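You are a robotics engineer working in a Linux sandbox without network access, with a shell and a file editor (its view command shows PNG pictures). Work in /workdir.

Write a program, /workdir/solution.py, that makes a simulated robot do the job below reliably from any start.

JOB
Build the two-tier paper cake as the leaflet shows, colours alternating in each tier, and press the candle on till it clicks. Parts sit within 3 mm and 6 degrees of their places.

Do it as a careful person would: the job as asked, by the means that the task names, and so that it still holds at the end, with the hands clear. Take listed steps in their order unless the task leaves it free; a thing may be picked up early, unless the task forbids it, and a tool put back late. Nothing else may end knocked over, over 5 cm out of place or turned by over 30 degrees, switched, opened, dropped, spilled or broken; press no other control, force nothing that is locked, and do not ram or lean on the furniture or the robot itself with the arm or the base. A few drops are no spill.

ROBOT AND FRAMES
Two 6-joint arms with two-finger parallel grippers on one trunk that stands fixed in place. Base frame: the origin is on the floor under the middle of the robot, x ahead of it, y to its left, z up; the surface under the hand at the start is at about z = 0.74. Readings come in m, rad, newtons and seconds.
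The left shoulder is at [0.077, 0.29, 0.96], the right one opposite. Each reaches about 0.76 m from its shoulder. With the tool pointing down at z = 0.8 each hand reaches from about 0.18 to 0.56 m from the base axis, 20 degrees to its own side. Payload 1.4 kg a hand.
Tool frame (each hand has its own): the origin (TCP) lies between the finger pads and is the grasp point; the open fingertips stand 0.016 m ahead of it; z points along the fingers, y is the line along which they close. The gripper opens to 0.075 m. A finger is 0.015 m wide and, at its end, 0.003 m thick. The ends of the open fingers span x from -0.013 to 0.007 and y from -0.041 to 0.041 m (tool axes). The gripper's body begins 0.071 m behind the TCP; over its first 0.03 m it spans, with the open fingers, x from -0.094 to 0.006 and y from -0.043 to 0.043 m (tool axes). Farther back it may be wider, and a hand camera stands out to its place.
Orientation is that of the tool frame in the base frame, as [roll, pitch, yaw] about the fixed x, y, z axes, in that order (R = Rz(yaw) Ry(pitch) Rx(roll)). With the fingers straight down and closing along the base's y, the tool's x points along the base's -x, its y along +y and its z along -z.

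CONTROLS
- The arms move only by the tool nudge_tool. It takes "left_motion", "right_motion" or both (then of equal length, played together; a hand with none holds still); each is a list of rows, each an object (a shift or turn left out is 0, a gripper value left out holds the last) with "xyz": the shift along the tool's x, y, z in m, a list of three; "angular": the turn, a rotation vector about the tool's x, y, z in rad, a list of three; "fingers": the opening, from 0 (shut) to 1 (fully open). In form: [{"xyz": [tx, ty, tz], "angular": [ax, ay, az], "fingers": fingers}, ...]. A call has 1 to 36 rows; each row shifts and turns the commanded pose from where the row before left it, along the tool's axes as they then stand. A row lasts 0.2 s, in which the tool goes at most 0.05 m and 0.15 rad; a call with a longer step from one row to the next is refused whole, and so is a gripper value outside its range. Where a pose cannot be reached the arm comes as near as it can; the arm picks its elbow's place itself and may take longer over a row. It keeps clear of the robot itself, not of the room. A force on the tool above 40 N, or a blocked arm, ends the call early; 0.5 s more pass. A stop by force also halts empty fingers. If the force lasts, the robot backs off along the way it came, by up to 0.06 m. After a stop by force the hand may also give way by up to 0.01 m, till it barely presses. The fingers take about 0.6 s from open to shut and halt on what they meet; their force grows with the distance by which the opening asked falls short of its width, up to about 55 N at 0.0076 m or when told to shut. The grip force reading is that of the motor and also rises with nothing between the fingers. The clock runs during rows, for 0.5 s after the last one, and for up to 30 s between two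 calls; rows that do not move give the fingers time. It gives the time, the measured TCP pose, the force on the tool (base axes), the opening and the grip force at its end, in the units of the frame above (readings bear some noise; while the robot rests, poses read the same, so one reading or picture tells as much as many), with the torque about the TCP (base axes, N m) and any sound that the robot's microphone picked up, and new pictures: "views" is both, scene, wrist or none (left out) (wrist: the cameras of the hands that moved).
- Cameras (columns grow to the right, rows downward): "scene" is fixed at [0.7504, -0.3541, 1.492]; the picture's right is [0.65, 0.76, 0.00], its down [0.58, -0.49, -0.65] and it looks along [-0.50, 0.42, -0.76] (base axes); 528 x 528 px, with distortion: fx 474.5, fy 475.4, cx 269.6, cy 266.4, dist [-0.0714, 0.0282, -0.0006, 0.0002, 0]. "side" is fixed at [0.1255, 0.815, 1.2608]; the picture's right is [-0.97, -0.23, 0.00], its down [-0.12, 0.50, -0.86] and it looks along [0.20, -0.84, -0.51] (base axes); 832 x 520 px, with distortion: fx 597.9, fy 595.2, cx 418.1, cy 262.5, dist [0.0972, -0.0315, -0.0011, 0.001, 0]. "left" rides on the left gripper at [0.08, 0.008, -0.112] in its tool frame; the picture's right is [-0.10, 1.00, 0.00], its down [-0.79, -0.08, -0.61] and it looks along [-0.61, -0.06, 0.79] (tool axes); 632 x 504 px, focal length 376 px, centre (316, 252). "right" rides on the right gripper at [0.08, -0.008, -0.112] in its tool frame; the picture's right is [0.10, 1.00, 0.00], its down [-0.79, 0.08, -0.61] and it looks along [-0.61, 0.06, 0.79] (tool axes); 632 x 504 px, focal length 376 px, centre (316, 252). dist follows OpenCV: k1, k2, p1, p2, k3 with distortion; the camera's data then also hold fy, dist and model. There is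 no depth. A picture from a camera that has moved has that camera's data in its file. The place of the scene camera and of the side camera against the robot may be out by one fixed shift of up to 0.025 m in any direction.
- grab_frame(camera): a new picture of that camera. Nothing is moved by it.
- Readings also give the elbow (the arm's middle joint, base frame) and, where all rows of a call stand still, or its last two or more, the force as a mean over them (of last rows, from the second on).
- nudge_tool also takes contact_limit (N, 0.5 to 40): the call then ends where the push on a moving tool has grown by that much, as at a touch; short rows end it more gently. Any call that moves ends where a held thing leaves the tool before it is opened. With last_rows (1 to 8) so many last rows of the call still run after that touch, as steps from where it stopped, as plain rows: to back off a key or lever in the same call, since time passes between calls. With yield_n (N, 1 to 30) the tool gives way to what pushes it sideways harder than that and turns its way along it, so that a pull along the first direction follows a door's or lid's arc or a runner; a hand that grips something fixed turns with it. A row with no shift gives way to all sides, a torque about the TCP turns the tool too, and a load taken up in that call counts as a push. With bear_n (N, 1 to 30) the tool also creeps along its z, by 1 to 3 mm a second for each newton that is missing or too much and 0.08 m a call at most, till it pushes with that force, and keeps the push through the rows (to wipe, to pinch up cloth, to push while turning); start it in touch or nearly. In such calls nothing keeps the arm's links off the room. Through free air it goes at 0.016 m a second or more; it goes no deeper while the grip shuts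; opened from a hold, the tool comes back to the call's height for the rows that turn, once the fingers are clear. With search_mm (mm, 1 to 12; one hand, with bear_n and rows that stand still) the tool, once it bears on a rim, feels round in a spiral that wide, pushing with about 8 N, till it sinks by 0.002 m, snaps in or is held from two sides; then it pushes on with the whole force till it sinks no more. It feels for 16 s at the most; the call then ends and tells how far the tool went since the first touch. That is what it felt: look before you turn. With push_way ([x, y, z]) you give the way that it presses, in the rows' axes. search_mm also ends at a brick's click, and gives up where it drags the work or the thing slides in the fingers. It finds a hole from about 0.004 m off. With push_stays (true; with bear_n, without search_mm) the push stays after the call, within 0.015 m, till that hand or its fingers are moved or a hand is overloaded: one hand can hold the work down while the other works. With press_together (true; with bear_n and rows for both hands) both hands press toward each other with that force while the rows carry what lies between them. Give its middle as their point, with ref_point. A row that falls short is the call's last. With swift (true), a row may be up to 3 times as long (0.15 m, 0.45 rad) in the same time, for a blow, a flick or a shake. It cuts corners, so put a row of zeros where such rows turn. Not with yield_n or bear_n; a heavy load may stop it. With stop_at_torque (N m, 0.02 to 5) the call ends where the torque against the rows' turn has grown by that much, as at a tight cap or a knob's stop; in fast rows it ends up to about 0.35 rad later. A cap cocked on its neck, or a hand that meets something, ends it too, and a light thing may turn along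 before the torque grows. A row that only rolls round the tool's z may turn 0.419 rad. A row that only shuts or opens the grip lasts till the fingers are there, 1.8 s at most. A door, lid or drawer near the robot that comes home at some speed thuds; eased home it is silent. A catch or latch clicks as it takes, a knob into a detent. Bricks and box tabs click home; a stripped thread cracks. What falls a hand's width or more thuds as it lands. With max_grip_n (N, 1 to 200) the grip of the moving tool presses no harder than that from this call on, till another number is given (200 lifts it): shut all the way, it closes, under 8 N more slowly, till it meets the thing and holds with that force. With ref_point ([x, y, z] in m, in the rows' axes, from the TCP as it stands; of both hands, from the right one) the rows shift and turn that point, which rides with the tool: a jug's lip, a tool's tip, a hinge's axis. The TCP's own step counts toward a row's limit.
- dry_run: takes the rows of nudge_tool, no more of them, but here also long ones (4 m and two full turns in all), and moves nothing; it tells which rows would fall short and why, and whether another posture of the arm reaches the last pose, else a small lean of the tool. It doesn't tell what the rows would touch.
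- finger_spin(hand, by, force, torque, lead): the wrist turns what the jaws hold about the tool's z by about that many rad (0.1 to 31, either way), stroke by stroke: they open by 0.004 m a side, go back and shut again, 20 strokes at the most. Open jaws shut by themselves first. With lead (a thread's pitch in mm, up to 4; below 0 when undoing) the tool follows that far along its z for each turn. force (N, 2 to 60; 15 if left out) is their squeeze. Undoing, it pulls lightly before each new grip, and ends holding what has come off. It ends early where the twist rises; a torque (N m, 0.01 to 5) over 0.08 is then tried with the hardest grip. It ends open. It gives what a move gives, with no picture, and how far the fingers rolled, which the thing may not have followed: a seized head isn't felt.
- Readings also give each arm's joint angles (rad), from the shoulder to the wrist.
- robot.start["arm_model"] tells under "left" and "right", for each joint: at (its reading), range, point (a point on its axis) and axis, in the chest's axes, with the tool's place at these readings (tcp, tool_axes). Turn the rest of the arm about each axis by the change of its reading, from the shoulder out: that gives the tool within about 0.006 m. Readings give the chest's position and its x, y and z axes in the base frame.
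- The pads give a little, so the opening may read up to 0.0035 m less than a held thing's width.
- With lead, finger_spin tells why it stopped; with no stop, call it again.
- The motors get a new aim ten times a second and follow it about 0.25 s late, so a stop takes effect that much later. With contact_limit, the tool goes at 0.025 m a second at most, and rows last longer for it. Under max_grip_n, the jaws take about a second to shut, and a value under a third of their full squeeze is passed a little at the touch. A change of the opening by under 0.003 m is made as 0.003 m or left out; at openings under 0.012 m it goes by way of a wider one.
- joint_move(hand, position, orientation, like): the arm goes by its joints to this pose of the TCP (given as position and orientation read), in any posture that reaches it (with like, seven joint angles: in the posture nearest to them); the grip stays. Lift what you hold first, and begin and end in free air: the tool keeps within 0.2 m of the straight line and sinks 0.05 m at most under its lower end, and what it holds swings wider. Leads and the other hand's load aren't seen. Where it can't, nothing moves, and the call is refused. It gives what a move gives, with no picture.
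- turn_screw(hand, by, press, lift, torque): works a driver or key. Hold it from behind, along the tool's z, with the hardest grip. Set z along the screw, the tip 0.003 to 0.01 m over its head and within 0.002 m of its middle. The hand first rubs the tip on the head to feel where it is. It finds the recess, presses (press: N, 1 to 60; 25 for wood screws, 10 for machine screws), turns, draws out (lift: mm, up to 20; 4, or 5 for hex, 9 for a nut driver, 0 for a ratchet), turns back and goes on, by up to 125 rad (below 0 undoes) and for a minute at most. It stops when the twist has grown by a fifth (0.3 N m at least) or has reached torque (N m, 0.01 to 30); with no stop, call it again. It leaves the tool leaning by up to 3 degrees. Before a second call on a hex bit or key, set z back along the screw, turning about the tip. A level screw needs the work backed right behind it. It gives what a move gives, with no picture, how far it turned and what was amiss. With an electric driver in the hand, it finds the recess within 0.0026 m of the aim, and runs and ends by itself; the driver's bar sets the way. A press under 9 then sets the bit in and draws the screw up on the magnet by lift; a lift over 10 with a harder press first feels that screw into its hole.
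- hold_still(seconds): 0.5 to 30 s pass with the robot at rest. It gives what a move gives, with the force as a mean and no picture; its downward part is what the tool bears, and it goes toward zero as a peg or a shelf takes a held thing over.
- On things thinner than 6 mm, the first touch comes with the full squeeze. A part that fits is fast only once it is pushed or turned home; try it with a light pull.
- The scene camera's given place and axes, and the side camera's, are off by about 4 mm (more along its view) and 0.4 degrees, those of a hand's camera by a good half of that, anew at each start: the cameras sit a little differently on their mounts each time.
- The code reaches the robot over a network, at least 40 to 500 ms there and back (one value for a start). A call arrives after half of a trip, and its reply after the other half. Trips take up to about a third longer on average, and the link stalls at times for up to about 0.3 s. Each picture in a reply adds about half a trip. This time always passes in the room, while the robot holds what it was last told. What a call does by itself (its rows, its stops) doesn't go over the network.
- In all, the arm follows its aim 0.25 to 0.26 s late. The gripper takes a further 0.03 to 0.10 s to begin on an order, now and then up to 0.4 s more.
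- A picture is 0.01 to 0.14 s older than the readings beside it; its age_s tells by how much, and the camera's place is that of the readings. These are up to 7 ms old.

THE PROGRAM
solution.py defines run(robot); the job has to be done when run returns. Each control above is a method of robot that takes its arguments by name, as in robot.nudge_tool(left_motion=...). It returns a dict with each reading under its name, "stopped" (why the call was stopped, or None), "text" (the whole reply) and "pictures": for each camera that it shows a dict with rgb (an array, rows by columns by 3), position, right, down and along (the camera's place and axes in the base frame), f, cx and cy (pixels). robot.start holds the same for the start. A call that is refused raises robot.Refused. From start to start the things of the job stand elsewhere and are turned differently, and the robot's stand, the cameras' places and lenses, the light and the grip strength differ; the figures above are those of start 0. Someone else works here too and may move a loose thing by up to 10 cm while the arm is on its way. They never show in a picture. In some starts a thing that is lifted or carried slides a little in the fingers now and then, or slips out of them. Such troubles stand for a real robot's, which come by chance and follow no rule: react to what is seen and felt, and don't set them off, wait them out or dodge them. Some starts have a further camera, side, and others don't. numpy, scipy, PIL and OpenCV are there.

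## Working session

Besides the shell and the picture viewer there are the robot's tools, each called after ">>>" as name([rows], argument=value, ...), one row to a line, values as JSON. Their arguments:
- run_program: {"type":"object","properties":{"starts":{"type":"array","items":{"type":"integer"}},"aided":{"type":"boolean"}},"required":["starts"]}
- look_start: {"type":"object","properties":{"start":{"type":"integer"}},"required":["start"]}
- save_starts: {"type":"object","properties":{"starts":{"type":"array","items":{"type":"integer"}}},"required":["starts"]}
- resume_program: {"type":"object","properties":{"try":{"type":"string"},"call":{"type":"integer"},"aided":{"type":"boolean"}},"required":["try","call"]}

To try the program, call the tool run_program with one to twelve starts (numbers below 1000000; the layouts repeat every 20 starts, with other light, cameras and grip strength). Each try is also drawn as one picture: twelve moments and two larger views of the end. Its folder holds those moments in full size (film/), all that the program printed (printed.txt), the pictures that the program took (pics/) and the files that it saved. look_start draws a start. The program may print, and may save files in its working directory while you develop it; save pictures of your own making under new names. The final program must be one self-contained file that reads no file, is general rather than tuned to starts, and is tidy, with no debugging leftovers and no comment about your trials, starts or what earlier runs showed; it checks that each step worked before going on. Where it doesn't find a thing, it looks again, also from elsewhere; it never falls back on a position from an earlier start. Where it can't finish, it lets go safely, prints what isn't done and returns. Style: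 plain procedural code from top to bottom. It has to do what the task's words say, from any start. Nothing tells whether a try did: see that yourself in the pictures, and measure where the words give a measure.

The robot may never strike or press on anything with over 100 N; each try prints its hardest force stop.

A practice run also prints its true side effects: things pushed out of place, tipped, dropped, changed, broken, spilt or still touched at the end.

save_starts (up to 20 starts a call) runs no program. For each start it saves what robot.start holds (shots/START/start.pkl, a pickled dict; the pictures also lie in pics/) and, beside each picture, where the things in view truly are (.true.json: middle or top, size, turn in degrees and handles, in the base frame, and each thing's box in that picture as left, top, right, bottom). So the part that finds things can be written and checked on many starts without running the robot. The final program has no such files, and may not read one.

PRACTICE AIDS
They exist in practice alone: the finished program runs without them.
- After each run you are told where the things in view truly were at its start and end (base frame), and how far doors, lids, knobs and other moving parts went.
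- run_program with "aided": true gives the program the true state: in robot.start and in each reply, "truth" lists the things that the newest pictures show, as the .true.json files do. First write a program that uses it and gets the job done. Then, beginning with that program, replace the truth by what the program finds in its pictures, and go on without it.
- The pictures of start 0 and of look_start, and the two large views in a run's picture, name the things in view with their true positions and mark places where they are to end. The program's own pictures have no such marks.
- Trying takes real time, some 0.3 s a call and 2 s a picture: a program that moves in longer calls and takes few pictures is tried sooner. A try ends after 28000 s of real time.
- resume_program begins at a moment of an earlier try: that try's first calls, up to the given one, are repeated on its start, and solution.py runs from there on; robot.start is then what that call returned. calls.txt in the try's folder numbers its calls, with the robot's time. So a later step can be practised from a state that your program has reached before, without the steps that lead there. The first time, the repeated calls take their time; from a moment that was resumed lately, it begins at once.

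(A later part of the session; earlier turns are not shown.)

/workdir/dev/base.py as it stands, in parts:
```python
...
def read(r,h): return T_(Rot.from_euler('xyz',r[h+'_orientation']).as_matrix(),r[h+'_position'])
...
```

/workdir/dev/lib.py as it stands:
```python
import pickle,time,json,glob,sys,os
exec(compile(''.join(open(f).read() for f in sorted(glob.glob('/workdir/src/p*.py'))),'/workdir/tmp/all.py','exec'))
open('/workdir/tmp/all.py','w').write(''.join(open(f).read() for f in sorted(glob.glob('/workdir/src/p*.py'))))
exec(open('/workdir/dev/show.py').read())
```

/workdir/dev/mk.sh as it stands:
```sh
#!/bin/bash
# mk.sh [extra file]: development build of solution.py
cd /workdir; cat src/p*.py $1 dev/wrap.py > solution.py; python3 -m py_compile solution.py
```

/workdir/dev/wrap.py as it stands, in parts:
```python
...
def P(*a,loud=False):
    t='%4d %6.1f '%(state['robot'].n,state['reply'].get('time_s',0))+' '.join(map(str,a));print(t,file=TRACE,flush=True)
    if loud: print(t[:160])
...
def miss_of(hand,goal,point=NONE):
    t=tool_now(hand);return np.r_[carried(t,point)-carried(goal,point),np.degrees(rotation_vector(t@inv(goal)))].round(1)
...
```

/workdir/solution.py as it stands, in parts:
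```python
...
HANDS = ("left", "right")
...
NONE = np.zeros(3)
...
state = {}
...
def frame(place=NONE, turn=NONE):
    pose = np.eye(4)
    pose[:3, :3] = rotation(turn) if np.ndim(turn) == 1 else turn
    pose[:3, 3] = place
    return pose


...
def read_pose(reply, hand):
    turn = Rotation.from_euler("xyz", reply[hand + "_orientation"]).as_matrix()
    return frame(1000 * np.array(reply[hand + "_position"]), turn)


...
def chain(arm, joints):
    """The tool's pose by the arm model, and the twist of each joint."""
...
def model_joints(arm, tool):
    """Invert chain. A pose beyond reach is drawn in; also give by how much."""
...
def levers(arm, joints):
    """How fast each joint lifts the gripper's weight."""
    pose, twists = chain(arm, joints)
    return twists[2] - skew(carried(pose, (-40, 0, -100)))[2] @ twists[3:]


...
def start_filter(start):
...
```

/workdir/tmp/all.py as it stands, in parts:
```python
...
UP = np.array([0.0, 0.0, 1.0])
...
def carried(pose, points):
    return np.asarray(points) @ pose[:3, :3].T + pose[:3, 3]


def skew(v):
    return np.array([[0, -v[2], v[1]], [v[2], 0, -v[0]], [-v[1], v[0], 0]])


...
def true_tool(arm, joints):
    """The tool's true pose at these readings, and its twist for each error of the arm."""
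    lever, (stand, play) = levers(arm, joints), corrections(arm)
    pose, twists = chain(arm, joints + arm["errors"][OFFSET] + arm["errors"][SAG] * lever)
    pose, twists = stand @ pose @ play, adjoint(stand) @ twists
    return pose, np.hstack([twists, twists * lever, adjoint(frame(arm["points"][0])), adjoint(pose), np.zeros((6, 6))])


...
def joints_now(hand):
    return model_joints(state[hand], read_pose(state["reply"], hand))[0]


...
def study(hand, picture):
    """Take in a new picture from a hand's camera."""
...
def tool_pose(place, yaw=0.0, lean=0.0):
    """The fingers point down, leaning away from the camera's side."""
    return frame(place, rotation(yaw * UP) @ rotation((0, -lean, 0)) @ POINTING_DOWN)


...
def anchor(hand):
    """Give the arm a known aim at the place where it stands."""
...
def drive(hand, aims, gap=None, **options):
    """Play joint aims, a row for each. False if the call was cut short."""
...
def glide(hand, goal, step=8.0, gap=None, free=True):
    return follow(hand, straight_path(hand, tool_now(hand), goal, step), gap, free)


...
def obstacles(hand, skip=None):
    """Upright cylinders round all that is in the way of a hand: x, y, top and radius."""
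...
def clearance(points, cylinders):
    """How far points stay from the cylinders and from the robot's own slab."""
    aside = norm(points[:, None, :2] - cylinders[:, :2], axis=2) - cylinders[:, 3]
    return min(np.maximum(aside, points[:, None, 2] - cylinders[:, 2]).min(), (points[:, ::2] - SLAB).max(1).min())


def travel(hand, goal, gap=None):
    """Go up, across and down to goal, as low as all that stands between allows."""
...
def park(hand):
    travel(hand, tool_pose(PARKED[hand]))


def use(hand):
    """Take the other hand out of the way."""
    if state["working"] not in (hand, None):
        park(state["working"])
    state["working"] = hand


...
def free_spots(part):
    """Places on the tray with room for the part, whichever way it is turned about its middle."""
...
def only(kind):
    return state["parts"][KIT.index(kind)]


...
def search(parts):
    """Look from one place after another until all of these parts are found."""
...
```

```bash
cd /workdir && cat > /tmp/a.py <<'E'
import pickle,numpy as np
L=pickle.load(open('/workdir/runs/009_start10/log.pkl','rb'))
for n in range(len(L)-1,0,-1):
    T=L[n][2].get('truth')
    if T and len(T)>10:
        for t in T: print({k:v for k,v in t.items() if k not in('box','boxes','seen_by')})
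        break
print(L[n][2].keys())
E
python3 /tmp/a.py | cut -c1-260; grep -E "PLAN|SEATED|!!" runs/009_start10/trace.txt | cut -c1-200 | tail -40; sed -n '/^ *1[0-9][0-9] /p' runs/009_start10/trace.txt | cut -c1-170 | head -50
```

```text
{'name': 'gold cake drum', 'centre': [0.385, 0.097, 0.804], 'size': [0.194, 0.194, 0.118], 'yaw': -90.0, 'tilt': 0, 'foot_top_z': [0.745, 0.863]}
{'name': 'large pink cake wedge', 'centre': [0.386, 0.146, 0.784], 'size': [0.073, 0.065, 0.054], 'yaw': 88.0, 'tilt': 0, 'foot_top_z': [0.757, 0.811]}
{'name': 'large brown cake wedge', 'centre': [0.421, 0.131, 0.784], 'size': [0.073, 0.065, 0.054], 'yaw': 44.0, 'tilt': 0, 'foot_top_z': [0.757, 0.811]}
{'name': 'large pink cake wedge', 'centre': [0.384, 0.047, 0.784], 'size': [0.073, 0.065, 0.054], 'yaw': -92.0, 'tilt': 0, 'foot_top_z': [0.757, 0.811]}
{'name': 'large brown cake wedge', 'centre': [0.42, 0.061, 0.784], 'size': [0.073, 0.065, 0.054], 'yaw': -46.0, 'tilt': 0, 'foot_top_z': [0.757, 0.811]}
{'name': 'large pink cake wedge', 'centre': [0.334, 0.1, 0.784], 'size': [0.073, 0.065, 0.054], 'yaw': 178.0, 'tilt': 0, 'foot_top_z': [0.757, 0.811]}
{'name': 'large brown cake wedge', 'centre': [0.347, 0.064, 0.784], 'size': [0.073, 0.065, 0.054], 'yaw': -137.0, 'tilt': 0, 'foot_top_z': [0.757, 0.811]}
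{'name': 'large pink cake wedge', 'centre': [0.435, 0.096, 0.784], 'size': [0.073, 0.065, 0.054], 'yaw': 0.0, 'tilt': 0, 'foot_top_z': [0.757, 0.811]}
{'name': 'large brown cake wedge', 'centre': [0.351, 0.133, 0.784], 'size': [0.073, 0.065, 0.054], 'yaw': 133.0, 'tilt': 0, 'foot_top_z': [0.757, 0.811]}
{'name': 'small tier board', 'centre': [0.384, 0.097, 0.823], 'size': [0.113, 0.113, 0.051], 'yaw': 117.0, 'tilt': 0, 'foot_top_z': [0.798, 0.848]}
{'name': 'small yellow cake wedge', 'centre': [0.411, 0.115, 0.824], 'size': [0.04, 0.051, 0.046], 'yaw': 30.0, 'tilt': 0, 'foot_top_z': [0.801, 0.847]}
{'name': 'small white cake wedge', 'centre': [0.38, 0.129, 0.824], 'size': [0.04, 0.051, 0.046], 'yaw': 95.0, 'tilt': 0, 'foot_top_z': [0.801, 0.847]}
{'name': 'small yellow cake wedge', 'centre': [0.355, 0.111, 0.824], 'size': [0.04, 0.051, 0.046], 'yaw': 155.0, 'tilt': 0, 'foot_top_z': [0.801, 0.847]}
{'name': 'small white cake wedge', 'centre': [0.358, 0.08, 0.824], 'size': [0.04, 0.051, 0.046], 'yaw': -146.0, 'tilt': 0, 'foot_top_z': [0.801, 0.847]}
{'name': 'small yellow cake wedge', 'centre': [0.385, 0.065, 0.824], 'size': [0.04, 0.051, 0.046], 'yaw': -88.0, 'tilt': 0, 'foot_top_z': [0.801, 0.847]}
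{'name': 'small white cake wedge', 'centre': [0.413, 0.083, 0.824], 'size': [0.04, 0.051, 0.046], 'yaw': -28.0, 'tilt': 0, 'foot_top_z': [0.801, 0.847]}
dict_keys(['stopped', 'text', 'taken', 'truth', 'pictures'])
  13   42.2 PLAN left pink#2 seat 0 lean 0 spin 0 cost 0.01 cpu 2.1
  47  100.6 SEATED 2:1.1/1.2 misfits []
  48  100.6 PLAN left pink#1 seat 270 lean 0 spin 45 cost 0.01 cpu 1.5
  70  145.4 SEATED 1:0.7/1.2 2:0.7/1.0 misfits []
  71  145.4 PLAN left pink#4 seat 180 lean 0 spin 180 cost 0.02 cpu 1.0
  98  197.3 SEATED 1:0.6/1.0 2:0.6/1.2 4:0.8/1.4 misfits []
  99  197.3 PLAN left pink#3 seat 90 lean 0 spin 285 cost 0.03 cpu 0.5
 124  245.4 SEATED 1:0.3/0.4 2:1.0/1.5 3:0.6/3.3 4:0.6/1.5 misfits []
 125  245.4 PLAN left brown#6 seat 135 lean 0 spin 180 cost 0.01 cpu 2.1
 151  293.5 SEATED 1:0.3/0.5 2:0.9/1.6 3:1.0/2.8 4:0.8/1.7 6:1.3/0.5 misfits []
 152  293.5 PLAN left brown#8 seat 315 lean 0 spin 60 cost 0.02 cpu 1.5
 177  343.2 SEATED 1:0.6/0.3 2:1.0/1.4 3:0.8/2.6 4:0.4/1.2 6:1.5/0.8 8:0.6/3.6 misfits []
 178  343.2 PLAN left brown#5 seat 225 lean 0 spin 120 cost 0.03 cpu 1.1
 204  395.2 SEATED 1:1.9/2.6 2:1.3/2.3 3:0.3/2.1 4:1.2/1.0 5:1.0/1.9 6:0.8/0.9 8:2.5/1.5 misfits []
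 205  395.2 PLAN left brown#7 seat 45 lean 0 spin 270 cost 0.03 cpu 0.5
 230  444.9 SEATED 1:1.0/0.4 2:1.6/2.0 3:0.6/1.7 4:1.6/0.9 5:1.4/0.7 6:0.8/1.0 7:1.6/3.4 8:0.6/0.3 misfits []
 232  452.6 PLAN right board#9 seat 0 lean -18 spin 315 cost 0.81 cpu 0.6
 256  508.6 SEATED 1:0.9/0.3 2:1.4/1.8 3:0.3/1.7 4:1.7/0.9 5:1.5/0.8 6:0.8/1.0 7:2.0/3.1 8:0.7/0.7 9:0.4/0.3 misfits []
 259  521.2 PLAN left yellow#12 seat 30 lean 0 spin 300 cost 0.01 cpu 2.1
 287  574.9 SEATED 1:0.9/0.2 2:1.6/1.8 3:0.1/1.7 4:1.8/0.8 5:1.4/0.9 6:0.9/0.9 7:2.0/3.2 8:0.8/0.8 9:0.8/0.1 12:0.9/3.9 misfits []
 288  574.9 PLAN left yellow#10 seat 150 lean 0 spin 270 cost 0.05 cpu 1.3
 320  638.5 SEATED 1:0.9/0.3 2:1.6/1.8 3:0.1/1.7 4:2.0/0.8 5:1.5/0.9 6:0.9/0.8 7:1.8/3.2 8:0.7/0.9 9:0.7/0.1 10:1.6/3.4 12:6.7/6.0 misfits [12]
 322  647.8 PLAN right yellow#11 seat 270 lean -9 spin 30 cost 0.25 cpu 0.7
 350  701.6 SEATED 1:0.9/0.3 2:1.7/1.9 3:0.1/1.7 4:2.0/0.8 5:1.5/1.0 6:0.9/0.8 7:2.0/3.1 8:0.8/1.0 9:0.9/0.5 10:2.0/4.8 11:1.3/1.3 12:2.6/7.5 misfits [10, 12]
 352  711.5 PLAN left white#15 seat 330 lean 0 spin 45 cost 0.05 cpu 1.7
 356  725.1 SEATED 1:0.9/0.3 2:1.7/1.9 3:0.1/1.7 4:2.0/0.8 5:1.5/1.0 6:0.9/0.8 7:2.0/3.1 8:0.8/1.0 9:0.9/0.5 10:2.0/4.8 11:1.3/1.3 12:2.6/7.5 misfits [10, 12]
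 362  746.4 PLAN left white#15 seat 90 lean 0 spin 270 cost 0.02 cpu 1.8
 398  812.8 SEATED 1:0.8/0.4 2:1.7/1.8 3:0.1/1.9 4:2.1/0.8 5:1.6/0.9 6:0.8/0.9 7:2.0/3.1 8:0.8/0.9 9:1.1/0.2 10:2.4/5.9 11:1.4/1.0 12:2.8/7.9 15:1.7/3.9 misfits [10, 12]
 400  820.3 PLAN right white#14 seat 210 lean 0 spin 90 cost 0.37 cpu 1.1
 423  869.2 SEATED 1:0.8/0.4 2:1.7/1.8 3:0.1/1.9 4:2.0/0.8 5:1.6/0.9 6:0.8/0.9 7:1.8/2.9 8:0.7/0.9 9:1.1/0.2 10:2.5/4.4 11:1.4/0.7 12:3.0/7.8 14:3.5/6.0 15:1.7/5.0 misfits [12, 14, 15]
 424  869.2 PLAN right white#13 seat 330 lean -9 spin 315 cost 0.92 cpu 0.6
 456  926.7 SEATED 1:0.8/0.4 2:1.6/1.8 3:0.1/1.9 4:2.0/0.8 5:1.6/1.0 6:0.8/0.9 7:1.8/2.8 8:0.8/0.9 9:1.1/0.1 10:2.7/2.4 11:3.2/3.2 12:1.9/4.9 13:0.8/2.0 14:1.6/1.7 15:2.5/5.1 misfits [10, 11, 12, 15]
 457  926.7 PLAN right candle#16 seat 0 lean -9 spin 330 cost 0.52 cpu 0.7
 100  204.3 travel left [294. 248. 853.] [-2.3  2.  -1.8  0.4  0.2  0.3] q [ 0.34 -0.01  2.37  0.72  1.56 -1.  ]
 101  204.3 look left 0:0.82 3:0.78 5:0.71 7:0.84 
 102  207.3 glide z821 [ 2.  -0.3 -0.6 -0.4  0.2 -0.1] F [1.0, -0.8, -0.5] gap 35.0
 103  207.3 look left 0:0.83 3:0.77 5:0.70 7:0.83 
 104  209.7 glide z804 [ 0.7  0.8  0.9 -0.2  0.2  0.1] F [1.2, 0.0, -1.0] gap 35.0
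 105  209.7 look left 3:0.74 5:0.66 7:0.83 
 105  209.7 settle True 0 [ 0.6  0.8  0.6 -0.2  0.2  0.1]
 107  215.5 glide z824 [ 0.7 -0.3  2.2 -0.2 -0.5  0. ] F [0.2, 0.4, -0.3] gap 18.9
 107  215.5 PICK True gap 18.9 9.6
 108  221.6 travel left [392. 159. 876.] [ 0.6 -2.6  1.  -0.2 -0.   0.1] q [0.31 0.42 1.72 0.92 1.55 0.53]
 109  221.6 look left 0:0.75 1:0.81 2:0.82 3:0.72 4:0.85 5:0.76 6:0.73 held [ 18.3 -67.4  58.7] [-109.1 -142.9    0.3]
 110  224.2 glide z862 [ 1.1  0.3  1.1 -0.1 -0.1  0. ] F [-0.7, -0.6, -0.8] gap 18.9
 111  224.2 look left 0:0.75 1:0.82 2:0.81 3:0.76 4:0.85 5:0.74 6:0.72 held [ 18.3 -67.5  58.6] [-109.  -142.9    0.2]
 112  226.4 settle True 1 [ 0.2  0.   1.5 -0.2  0.1  0.1]
 113  228.7 glide z835 [ 0.6 -2.   0.9 -0.3 -0.2 -0.3] F [-0.4, 0.5, -1.1] gap 18.9
 114  231.1 glide z827 [ 1.5 -1.2  1.7 -0.3 -0.5 -0.1] F [0.1, 0.7, -0.2] gap 18.9
 115  231.1 look left 0:0.76 1:0.85 2:0.80 3:0.77 4:0.85 5:0.71 6:0.76 held [ 18.3 -67.6  58.5] [-109.  -142.9   -0. ]
 119  237.8 settle True 4 [ 0.4  0.4  0.3 -0.1 -0.1 -0. ]
 120  240.1 glide z815 [-0.2 -0.2  1.5 -0.1 -0.1 -0. ] F [-0.7, 0.5, 0.9] gap 18.9
 121  240.1 look left 0:0.76 1:0.85 2:0.78 3:0.75 4:0.84 5:0.71 6:0.74 held [ 18.1 -67.6  58.4] [-109.1 -142.8   -0.2]
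 123  245.4 glide z866 [-1.2  0.3 -1.2  0.2  0.3  0. ] F [-0.8, 0.6, 0.0] gap 32.0
 124  245.4 look left 0:0.76 1:0.82 2:0.82 3:0.81 4:0.83 5:0.73 6:0.73 
 124  245.4 SEATED 1:0.3/0.4 2:1.0/1.5 3:0.6/3.3 4:0.6/1.5 misfits []
 125  245.4 PLAN left brown#6 seat 135 lean 0 spin 180 cost 0.01 cpu 2.1
 126  252.0 travel left [455. 326. 853.] [-0.5 -1.1 -0.1  0.2 -0.   0.5] q [-0.11  0.62  1.52  0.92  1.57 -0.13]
 127  252.0 look left 5:0.83 6:0.78 
 128  255.0 glide z820 [-0.1 -1.5  2.   0.3 -0.1  0. ] F [-0.8, -0.3, -0.1] gap 34.8
 129  255.0 look left 5:0.84 6:0.74 
 130  257.6 glide z803 [ 1.3 -0.1  0.6 -0.1 -0.3 -0.1] F [-0.3, -0.3, -0.4] gap 34.8
 131  257.6 look left 5:0.84 6:0.70 
 132  259.6 settle True 1 [ 0.3 -0.7  0.8  0.1 -0.  -0.2]
 134  264.7 glide z823 [-2.5 -0.8 -2.7  0.   0.6 -0.1] F [-0.7, -1.0, -1.2] gap 19.0
 134  264.7 PICK True gap 19.0 10.6
 135  269.6 travel left [335. 136. 876.] [-3.1 -0.8  0.5 -0.   0.2  0.3] q [ 0.57  0.29  1.89  0.88  1.55 -0.27]
 136  269.6 look left 0:0.74 3:0.67 4:0.74 5:0.85 6:0.65 10:0.77 12:0.73 14:0.77 15:0.77 held [-68.    0.4  58.7] [-179.9    0.5    0.5]
 137  272.0 glide z862 [-0.3 -0.2 -0.7  0.   0.2 -0.1] F [0.8, -0.9, -1.1] gap 19.0
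 138  272.0 look left 0:0.73 3:0.69 4:0.76 5:0.84 6:0.67 10:0.69 12:0.69 14:0.79 15:0.74 held [-68.    0.5  58.7] [180.   -0.7  -0.5]
 141  277.3 settle True 3 [ 0.5  0.3 -1.1  0.4  0.  -0.2]
 142  279.6 glide z834 [ 0.5 -0.7 -0.5  0.   0.  -0.2] F [1.6, -1.4, -0.7] gap 19.0
 143  281.9 glide z826 [-0.  -0.2 -0.   0.1  0.   0.1] F [0.4, -0.5, 0.3] gap 19.0
 144  281.9 look left 0:0.75 3:0.64 4:0.72 5:0.81 6:0.71 12:0.68 15:0.76 held [-68.1   0.5  58.7] [179.9  -0.7  -0.5]
 146  285.7 settle True 2 [ 0.3  0.1 -0.1 -0.2 -0.1  0.2]
 147  287.9 glide z814 [ 0.4  0.1  0.5 -0.1  0.1  0.2] F [-0.8, -0.2, -0.1] gap 19.0
 148  287.9 look left 0:0.76 3:0.61 4:0.73 5:0.81 6:0.71 12:0.65 15:0.78 held [-68.3   0.2  58. ] [-179.9    0.2   -0.1]
 150  293.5 glide z865 [-1.3  1.2  1.6 -0.1 -0.   0.1] F [0.1, 0.4, -0.1] gap 32.0
 151  293.5 look left 0:0.77 1:0.82 3:0.74 4:0.79 5:0.85 6:0.77 10:0.73 12:0.68 14:0.78 15:0.73 
 151  293.5 SEATED 1:0.3/0.5 2:0.9/1.6 3:1.0/2.8 4:0.8/1.7 6:1.3/0.5 misfits []
 152  293.5 PLAN left brown#8 seat 315 lean 0 spin 60 cost 0.02 cpu 1.5
 153  301.8 travel left [296. 409. 853.] [-0.3 -1.1 -1.3  0.2  0.6 -0.5] q [-0.61  0.17  2.16  0.73  1.58  0.39]
 154  301.8 look left 7:0.83 8:0.79 
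```

```bash
cd /workdir && cat > dev/t_k.py <<'E'
exec(open('/workdir/dev/lib.py').read())
for r in sys.argv[1:]:
    L=pickle.load(open(f'/workdir/runs/{r}/log.pkl','rb'));state.clear();start_filter(L[0][2]);C={};D={h:[] for h in HANDS}
    for name,kw,rep in L[1:]:
        if name=='joint_move':
            C[kw['hand']]=frame(np.array(kw['position'])*1e3,Rotation.from_euler('xyz',kw['orientation']).as_matrix())
        if name=='nudge_tool':
            h='left' if 'left_motion' in kw else 'right'
            if h not in C: continue
            if rep['stopped'] or 'bear_n' in kw: C.pop(h);continue
            for row in kw[h+'_motion']: C[h]=C[h]@frame(np.array(row.get('xyz',NONE))*1e3,np.array(row.get('angular',NONE),float))
            arm=state[h];T=read_pose(rep,h);q=model_joints(arm,T)[0];a=model_joints(arm,C[h])[0];_,tw=chain(arm,q)
            F=np.array(rep[h+'_wrist_force']);M=np.array(rep[h+'_moment'])
            tau=(tw[:3].T@F+tw[3:].T@np.cross(T[:3,3],F))/1e3+tw[3:].T@M
            D[h].append(np.r_[a-q,tau,levers(arm,q)/1e3])
    for h in HANDS:
        d=np.array(D[h]);print(r,h,len(d))
        for i in range(6):
            A=np.c_[d[:,i],np.ones(len(d)),d[:,12+i]];x=np.linalg.lstsq(A,d[:,6+i],rcond=None)[0]
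            print('  j',i,'K,c,lever',x,'res',(A@x-d[:,6+i]).std().round(3),'sd d',d[:,i].std().round(4),'sd tau',d[:,6+i].std().round(3))
E
OMP_NUM_THREADS=1 python3 dev/t_k.py 009_start10 009_start4; cat runs/010_start10/printed.txt runs/011_start10/printed.txt | cut -c1-200; sed -n '/^def run/,/^# ---- dev/p' runs/011_start10/solution.py | tail -25
```

```text
009_start10 left 228
  j 0 K,c,lever [-2.3  0.   0. ] res 0.208 sd d 0.0027 sd tau 0.208
  j 1 K,c,lever [ 8.22 -0.15 -0.85] res 0.311 sd d 0.0064 sd tau 0.322
  j 2 K,c,lever [-19.65  -1.24  -6.08] res 0.515 sd d 0.009 sd tau 0.546
  j 3 K,c,lever [ 4.82  0.06 -2.64] res 0.404 sd d 0.0076 sd tau 0.406
  j 4 K,c,lever [-1.1  -0.   -2.64] res 0.089 sd d 0.0035 sd tau 0.089
  j 5 K,c,lever [ -0.45   0.   -10.16] res 0.051 sd d 0.0043 sd tau 0.051
009_start10 right 103
  j 0 K,c,lever [-9.06  0.04  0.  ] res 0.277 sd d 0.0025 sd tau 0.278
  j 1 K,c,lever [ 6.8  -0.19 -0.86] res 0.429 sd d 0.0082 sd tau 0.439
  j 2 K,c,lever [-14.63  -0.45  -2.37] res 0.672 sd d 0.0091 sd tau 0.687
  j 3 K,c,lever [ 2.99  0.05 -3.35] res 0.527 sd d 0.0061 sd tau 0.529
  j 4 K,c,lever [-2.45  0.   -0.71] res 0.083 sd d 0.0042 sd tau 0.085
  j 5 K,c,lever [ -2.57  -0.03 -13.76] res 0.094 sd d 0.0064 sd tau 0.096
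009_start4 left 199
  j 0 K,c,lever [-6.33 -0.    0.  ] res 0.173 sd d 0.0022 sd tau 0.174
  j 1 K,c,lever [-1.65  0.06  0.06] res 0.308 sd d 0.0063 sd tau 0.308
  j 2 K,c,lever [-24.33  -0.15  -0.58] res 0.412 sd d 0.0061 sd tau 0.439
  j 3 K,c,lever [2.64 0.02 3.8 ] res 0.287 sd d 0.0058 sd tau 0.289
  j 4 K,c,lever [ 2.44 -0.   -2.31] res 0.084 sd d 0.0025 sd tau 0.085
  j 5 K,c,lever [ -2.22  -0.   -10.21] res 0.038 sd d 0.0033 sd tau 0.039
009_start4 right 148
  j 0 K,c,lever [-3.27 -0.01  0.  ] res 0.21 sd d 0.0029 sd tau 0.21
  j 1 K,c,lever [ 7.43  0.02 -0.23] res 0.308 sd d 0.0066 sd tau 0.314
  j 2 K,c,lever [-32.48   0.06   1.21] res 0.42 sd d 0.0074 sd tau 0.48
  j 3 K,c,lever [10.27 -0.02 -0.79] res 0.34 sd d 0.0065 sd tau 0.347
  j 4 K,c,lever [ 0.9  -0.   -0.25] res 0.09 sd d 0.0033 sd tau 0.09
  j 5 K,c,lever [-5.57 -0.    2.4 ] res 0.059 sd d 0.0051 sd tau 0.066
   1  981.5 z [ 1.5  1.4 14.3] tilt 0.6 14.5 [1.2, 0.6, 2.6]
   2  984.7 z [ 1.8  1.5 14.4] tilt 0.7 13.799999999999999 [0.5, 3.0, 2.0]
   3  984.7 z [ 1.8  1.6 14.6] tilt 0.7 13.799999999999999 [0.5, 3.0, 2.0]
[]
   4  988.1 z [ 2.8  2.1 13.3] tilt 1.3 13.799999999999999 [0.1, 2.3, 7.2]
   5  988.1 z [ 2.9  2.  14.2] tilt 1.3 13.799999999999999 [0.1, 2.3, 7.2]
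[]
   6  992.0 z [ 5.   3.2 13. ] tilt 2.7 13.799999999999999 [-2.4, 0.4, 13.1]
   7  992.0 z [ 5.4  3.  14.3] tilt 2.9 13.799999999999999 [-2.4, 0.4, 13.1]
[]
   8  995.5 z [ 7.8  3.2 12.6] tilt 4.7 13.799999999999999 [-4.4, -2.2, 18.8]
   9  995.5 z [ 7.6  2.5 14.4] tilt 4.8 13.799999999999999 [-4.4, -2.2, 18.8]
[]
  10  999.0 z [18.3  2.5  8.7] tilt 8.3 13.799999999999999 [-7.0, -6.2, 24.8]
  11  999.0 z [18.3 -3.5  8.5] tilt 13.2 13.799999999999999 [-7.0, -6.2, 24.8]
  12 1001.2 z [24.4 -0.7  2.7] tilt 14.3 13.799999999999999 [1.4, 3.4, 0.0]
  16 1007.7 z [20.9  4.8  4. ] tilt 10.0 28.7 [-0.2, -1.9, -0.7]
calls 16 cpu 6
   1  981.5  z [ 1.5  1.4 14.3] tilt 0.6 14.5 [1.2, 0.6, 2.6]
   7  991.8 centre z [-0.2  0.1 15.5] tilt 0.4 14.5 [0.7, 1.9, 0.5]
   8  993.7 down z [ 0.8  0.1 14.2] tilt 0.3 14.5 [-3.3, -3.1, 0.3]
  11  998.2 centre z [ 0.2 -0.3 14.9] tilt 0.3 14.5 [-0.4, 2.2, 0.2]
  12 1000.2 down z [ 0.5  0.7 14.2] tilt 0.3 14.5 [-1.8, -1.9, 1.3]
  19 1010.8 centre z [-1.  -0.8 14.9] tilt 0.5 14.5 [0.7, 0.1, -0.6]
  20 1012.7 down z [-0.4 -0.4 14.5] tilt 0.1 14.5 [1.9, 3.7, 3.2]
  21 1012.7  z [ 0.5 -0.6 17.6] tilt 0.6 14.5 [1.9, 3.7, 3.2]
  22 1015.2  z [ 0.8 -0.1 17.6] tilt 0.7 13.8 [2.5, 2.8, 3.2]
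[]
  23 1017.6 6 z [ 1.3  0.4 16.9] tilt 0.7 13.8 [1.0, 2.0, 5.2]
[]
  24 1019.9 10 z [ 2.9  1.3 16. ] tilt 1.1 13.8 [-0.8, 0.8, 10.7]
[]
  25 1022.2 14 z [ 4.6  1.9 14.9] tilt 2.1 13.8 [-2.0, 1.8, 12.4]
[]
  26 1024.5 18 z [ 6.5  3.2 14. ] tilt 3.3 13.8 [-3.0, -0.9, 17.0]
[]
  27 1026.8 22 z [ 7.9  3.2 13.1] tilt 4.4 13.8 [-5.1, -2.2, 20.9]
[]
  28 1029.1 26 z [13.3  3.2 10.6] tilt 6.3 13.8 [-5.7, -4.1, 23.3]
['stops so far: 1, the hardest at 40 N', 'stopped in row 7 (right hand): the force on the tool passed its limit at 40 N (the readings are from after the stop); the commanded pose is now the measured o
  29 1031.2 30 z [27.6  7.6 -0.7] tilt 9.5 13.8 [0.0, -0.3, 3.6]
  30 1031.2  z [23.1  7.6  0.7] tilt 5.7 13.8 [0.0, -0.3, 3.6]
  31 1033.0  z [23.8  7.4  2.1] tilt 5.9 13.8 [0.9, 1.2, 1.9]
  35 1038.5  z [22.8  7.2  1.1] tilt 5.5 28.7 [-0.2, -0.7, 0.5]
calls 35 cpu 3
    def rep(t=''): P(t,'z',(pose_of(part)[:3,3]-seat_pose('candle',0)[:3,3]).round(1),'tilt %.1f'%(tilt(pose_of(part))/DEGREE),'%.1f'%gap_now(h),state['reply'][h+'_wrist_force'],loud=True)
    rep()
    def goal(z): return frame(carried(only('drum')['pose'],DOWEL_TOP*UP)+z*UP,heading(pose_of(part))*UP)
    for i in range(3):
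        z=(pose_of(part)[2,3]-goal(0)[2,3]);hold_at(h,goal(z-1.5),0.4,3);rep('centre')
        z=(pose_of(part)[2,3]-goal(0)[2,3]);bring(h,goal(z-4),1.5,False);rep('down')
    look(h);rep()
    set_fingers(h,0,max_grip_n=200);rep()
    for f in (6,10,14,18,22,26,30):
        down=tool_now(h)[:3,:3].T@-UP
        r=state['reply']=robot.nudge_tool(right_motion=8*[{}],bear_n=f,push_way=down.tolist())
        print([l for l in r['text'].split('\n') if not l.startswith(('left','right','chest','time'))]);rep(f)
        if 'click' in r['text']: break
    look(h);rep()
    anchor(h);rep();look(h)
    let_go(h);rep()


# ---- development wrapper
def run(robot):
    spy=Spy(robot);t=time.process_time()
    try: _run(spy)
    except Exception: P(traceback.format_exc());print(traceback.format_exc()[-300:])
    print('calls',spy.n,'cpu %.0f'%(time.process_time()-t));spy.states['end']=plain()
    pickle.dump(LOG,open('log.pkl','wb'));pickle.dump(spy.states,open('states.pkl','wb'))
```

```bash
cd /workdir && cat > dev/x3.py <<'E'
def run(robot):
    state.update(robot=robot, working=None)
    start_filter(robot.start)
    for hand in HANDS: study(hand, robot.start["pictures"][hand])
    for hand in HANDS: anchor(hand)
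    for hand in HANDS: park(hand)
    search(state["parts"])
    spots=free_spots(only('candle'));cyl=obstacles(None)[1:]
    spots=sorted(spots,key=lambda s:-clearance(s[None],cyl))
    K=np.array([150,60,60,30,20,10.])
    rng=np.random.default_rng(0)
    for h in HANDS:
        s=[s for s in spots if 280<norm((s-state[h]['points'][0])[:2])<430][0];P(s,loud=True)
        use(h);travel(h,tool_pose(s+90*UP),0);glide(h,tool_pose(s+14*UP),4,free=False)
        arm=state[h];q0=joints_now(h);T,tw=true_tool(arm,q0);J=(tw[:3,:6]-skew(carried(T,(0,0,16)))@tw[3:,:6])/1e3
        for F in [(0,0,-5),(0,0,-10),(0,0,-15),(0,0,-20),(4,0,-20),(-4,0,-20),(0,4,-20),(0,-4,-20),(0,0,-25),(0,0,-10),(0,0,0)]:
            aim_=q0+arm['lead']+J.T@F/K;ok=drive(h,5*[aim_]);rep=state['reply'];q=joints_now(h)
            R=read_pose(rep,h);_,t2=chain(arm,q);f=np.array(rep[h+'_wrist_force']);M=np.array(rep[h+'_moment']);tau=(t2[:3].T@f+t2[3:].T@np.cross(R[:3,3],f))/1e3+t2[3:].T@M
            P(F,f,'d',(1e3*(aim_-q)).round(),'tau',tau,miss_of(h,T))
            if not ok: break
        glide(h,tool_pose(s+90*UP))
E
bash dev/mk.sh dev/x3.py
```

```text
(no output)
```

>>> run_program(starts=[10], aided=true)

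```text
start 10: the program ran to its end; ended at 98 s after 33 calls; force stops 0; side effects: none; picture: runs/013_start10/film.png
truly, at the start (base frame, m): gold cake drum middle [0.385, 0.097, 0.804], turned -90.0 degrees; large pink cake wedge middle [0.265, 0.265, 0.772], turned 0.0 degrees; large brown cake wedge middle [0.269, 0.345, 0.772], turned 180.0 degrees; large pink cake wedge middle [0.364, 0.345, 0.772], turned 0.0 degrees; large brown cake wedge middle [0.266, 0.425, 0.772], turned 0.0 degrees; large pink cake wedge middle [0.367, 0.425, 0.772], turned 180.0 degrees; large brown cake wedge middle [0.367, 0.265, 0.772], turned 180.0 degrees; large pink cake wedge middle [0.461, 0.264, 0.772], turned 0.0 degrees; large brown cake wedge middle [0.465, 0.344, 0.772], turned 180.0 degrees; small tier board middle [0.432, -0.203, 0.778], turned -90.0 degrees; small yellow cake wedge middle [0.261, -0.075, 0.768], turned 9.0 degrees; small white cake wedge middle [0.261, -0.155, 0.768], turned -7.0 degrees; small yellow cake wedge middle [0.331, -0.075, 0.768], turned -11.0 degrees; small white cake wedge middle [0.261, -0.235, 0.768], turned 6.0 degrees; small yellow cake wedge middle [0.331, -0.236, 0.768], turned 12.0 degrees; small white cake wedge middle [0.331, -0.155, 0.768], turned -4.0 degrees
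truly, at the end (base frame, m): gold cake drum middle [0.384, 0.097, 0.804], turned -90.0 degrees; large pink cake wedge middle [0.265, 0.265, 0.772], turned 0.0 degrees; large brown cake wedge middle [0.269, 0.345, 0.772], turned 180.0 degrees; large pink cake wedge middle [0.364, 0.345, 0.772], turned 0.0 degrees; large brown cake wedge middle [0.266, 0.425, 0.772], turned 0.0 degrees; large pink cake wedge middle [0.367, 0.425, 0.772], turned 180.0 degrees; large brown cake wedge middle [0.367, 0.265, 0.772], turned 180.0 degrees; large pink cake wedge middle [0.461, 0.264, 0.772], turned 0.0 degrees; large brown cake wedge middle [0.465, 0.344, 0.772], turned 180.0 degrees; small tier board middle [0.432, -0.203, 0.778], turned -90.0 degrees; small yellow cake wedge middle [0.261, -0.075, 0.768], turned 9.0 degrees; small white cake wedge middle [0.261, -0.155, 0.768], turned -7.0 degrees; small yellow cake wedge middle [0.331, -0.075, 0.768], turned -11.0 degrees; small white cake wedge middle [0.261, -0.235, 0.768], turned 6.0 degrees; small yellow cake wedge middle [0.331, -0.236, 0.768], turned 12.0 degrees; small white cake wedge middle [0.331, -0.155, 0.768], turned -4.0 degrees
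  11   33.9 [470. 420. 745.]
  26   72.8 [260.   0. 745.]
calls 33 cpu 7
```

```bash
cd /workdir && grep -v -E "look|travel" runs/013_start10/trace.txt | cut -c1-220
```

```text
  11   33.9 [470. 420. 745.]
  14   50.3 glide z759 [ 1.   0.3  3.9  0.2 -0.6 -0.1] F [-4.4, -0.7, -0.1] gap 0.0
  15   52.1 (0, 0, -5) [-0.9  0.5  4.3] d [ 2. 22. 15. -6. -4.  0.] tau [-0.33 -1.54 -0.54  0.32  0.23 -0.03] [-0.2  0.9 -2.1  0.   0.1  0.1]
  16   53.8 (0, 0, -10) [2.1 0.7 9.9] d [  3.  50.  32. -11.  -5.   1.] tau [-0.01 -4.36 -2.67 -0.22  0.16 -0.  ] [ 0.   0.9 -3.3 -0.1  0.1  0.1]
  17   55.5 (0, 0, -15) [ 2.9  0.3 15.3] d [  3.  79.  48. -14. -11.   1.] tau [ 0.32 -6.68 -3.98 -0.25  0.06 -0.04] [-0.2  1.2 -4.9  0.   0.2  0.1]
  18   57.3 (0, 0, -20) [ 4.1  0.5 19.6] d [  4. 108.  62. -20. -13.   2.] tau [ 0.39 -8.61 -5.2  -0.39  0.11 -0.02] [-1.   1.2 -6.3 -0.1  0.4  0.1]
  19   59.0 (4, 0, -20) [-2.3 -0.8 17.3] d [  6.  92.  44. -59. -22.   3.] tau [-0.03 -6.42 -2.42  1.09  0.26  0.03] [-0.   0.6 -5.6 -0.2  0.4 -0. ]
  20   60.8 (-4, 0, -20) [ 4.2  0.9 22.4] d [  3. 115.  87.   4.  -6.   4.] tau [ 0.23 -9.8  -5.81 -0.37  0.22 -0.02] [-4.2  1.9 -8.  -0.1  1.2  0.1]
  21   62.5 (0, 4, -20) [ 1.9 -0.5 19. ] d [ -4. 101.  61. -35.  14. -15.] tau [ 0.47 -7.9  -4.21  0.18  0.08  0.02] [-1.   3.7 -5.8  0.3  0.6  0.2]
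  22   64.2 (0, -4, -20) [ 3.5  3.3 19.9] d [  9. 109.  69. -14. -49.  18.] tau [-0.79 -8.78 -5.34 -0.43  0.6  -0.18] [-2.  -1.  -7.3 -0.2  0.8 -0. ]
  23   65.9 (0, 0, -25) [ 1.2  1.8 25.5] d [  2. 132.  78. -28. -19.   3.] tau [ -0.57 -10.49  -5.44   0.36   0.56  -0.07] [-2.2  0.5 -8.8 -0.1  0.9 -0. ]
  24   67.8 (0, 0, -10) [ 0.3 -0.8 10.3] d [ -0.  48.  36. -15. -11.   2.] tau [ 0.4  -4.14 -2.02  0.26 -0.02 -0.  ] [-0.1  0.4 -3.4  0.1  0.4 -0.1]
  25   69.5 (0, 0, 0) [ 0.4 -0.2  0.2] d [ -1. -11.   7.  -7.  -4.   1.] tau [ 0.16 -0.15 -0.16 -0.08 -0.04 -0.01] [ 0.5  0.  -0.7  0.1  0.3 -0.1]
  26   72.8 glide z835 [-0.9  0.9 -1.2  0.1  0.3 -0. ] F [-2.8, -1.6, -0.2] gap 0.0
  26   72.8 [260.   0. 745.]
  29   91.2 glide z759 [ 0.8  0.3  4.4  0.3  0.2 -0. ] F [-0.2, -1.1, -0.3] gap 0.0
  30   92.9 (0, 0, -5) [-1.4 -0.7  1.2] d [ 2. 23. 12. -6.  9.  1.] tau [ 0.33 -0.2   0.28  0.32 -0.18 -0.03] [-0.4 -1.2 -0.4 -0.2  0.1 -0. ]
  31   92.9 !! nudge_tool None ["right hand out of reach, approached as far as the arm can: row 1 (row 1: the arm would meet the robot's body; short by 0.014 m and 0.035 rad)"]
  32   94.8 (0, 0, -10) [-0.8 -0.8  0.1] d [  0.  47.  31. -14.  18.  -1.] tau [ 0.11  0.17  0.41  0.26 -0.02 -0.03] [-1.1 -1.1 -1.6 -0.4  0.3 -0. ]
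  33   98.1 glide z835 [-0.5 -0.8  0.3  0.1  0.3  0.1] F [0.5, 0.4, -1.0] gap 0.0
```

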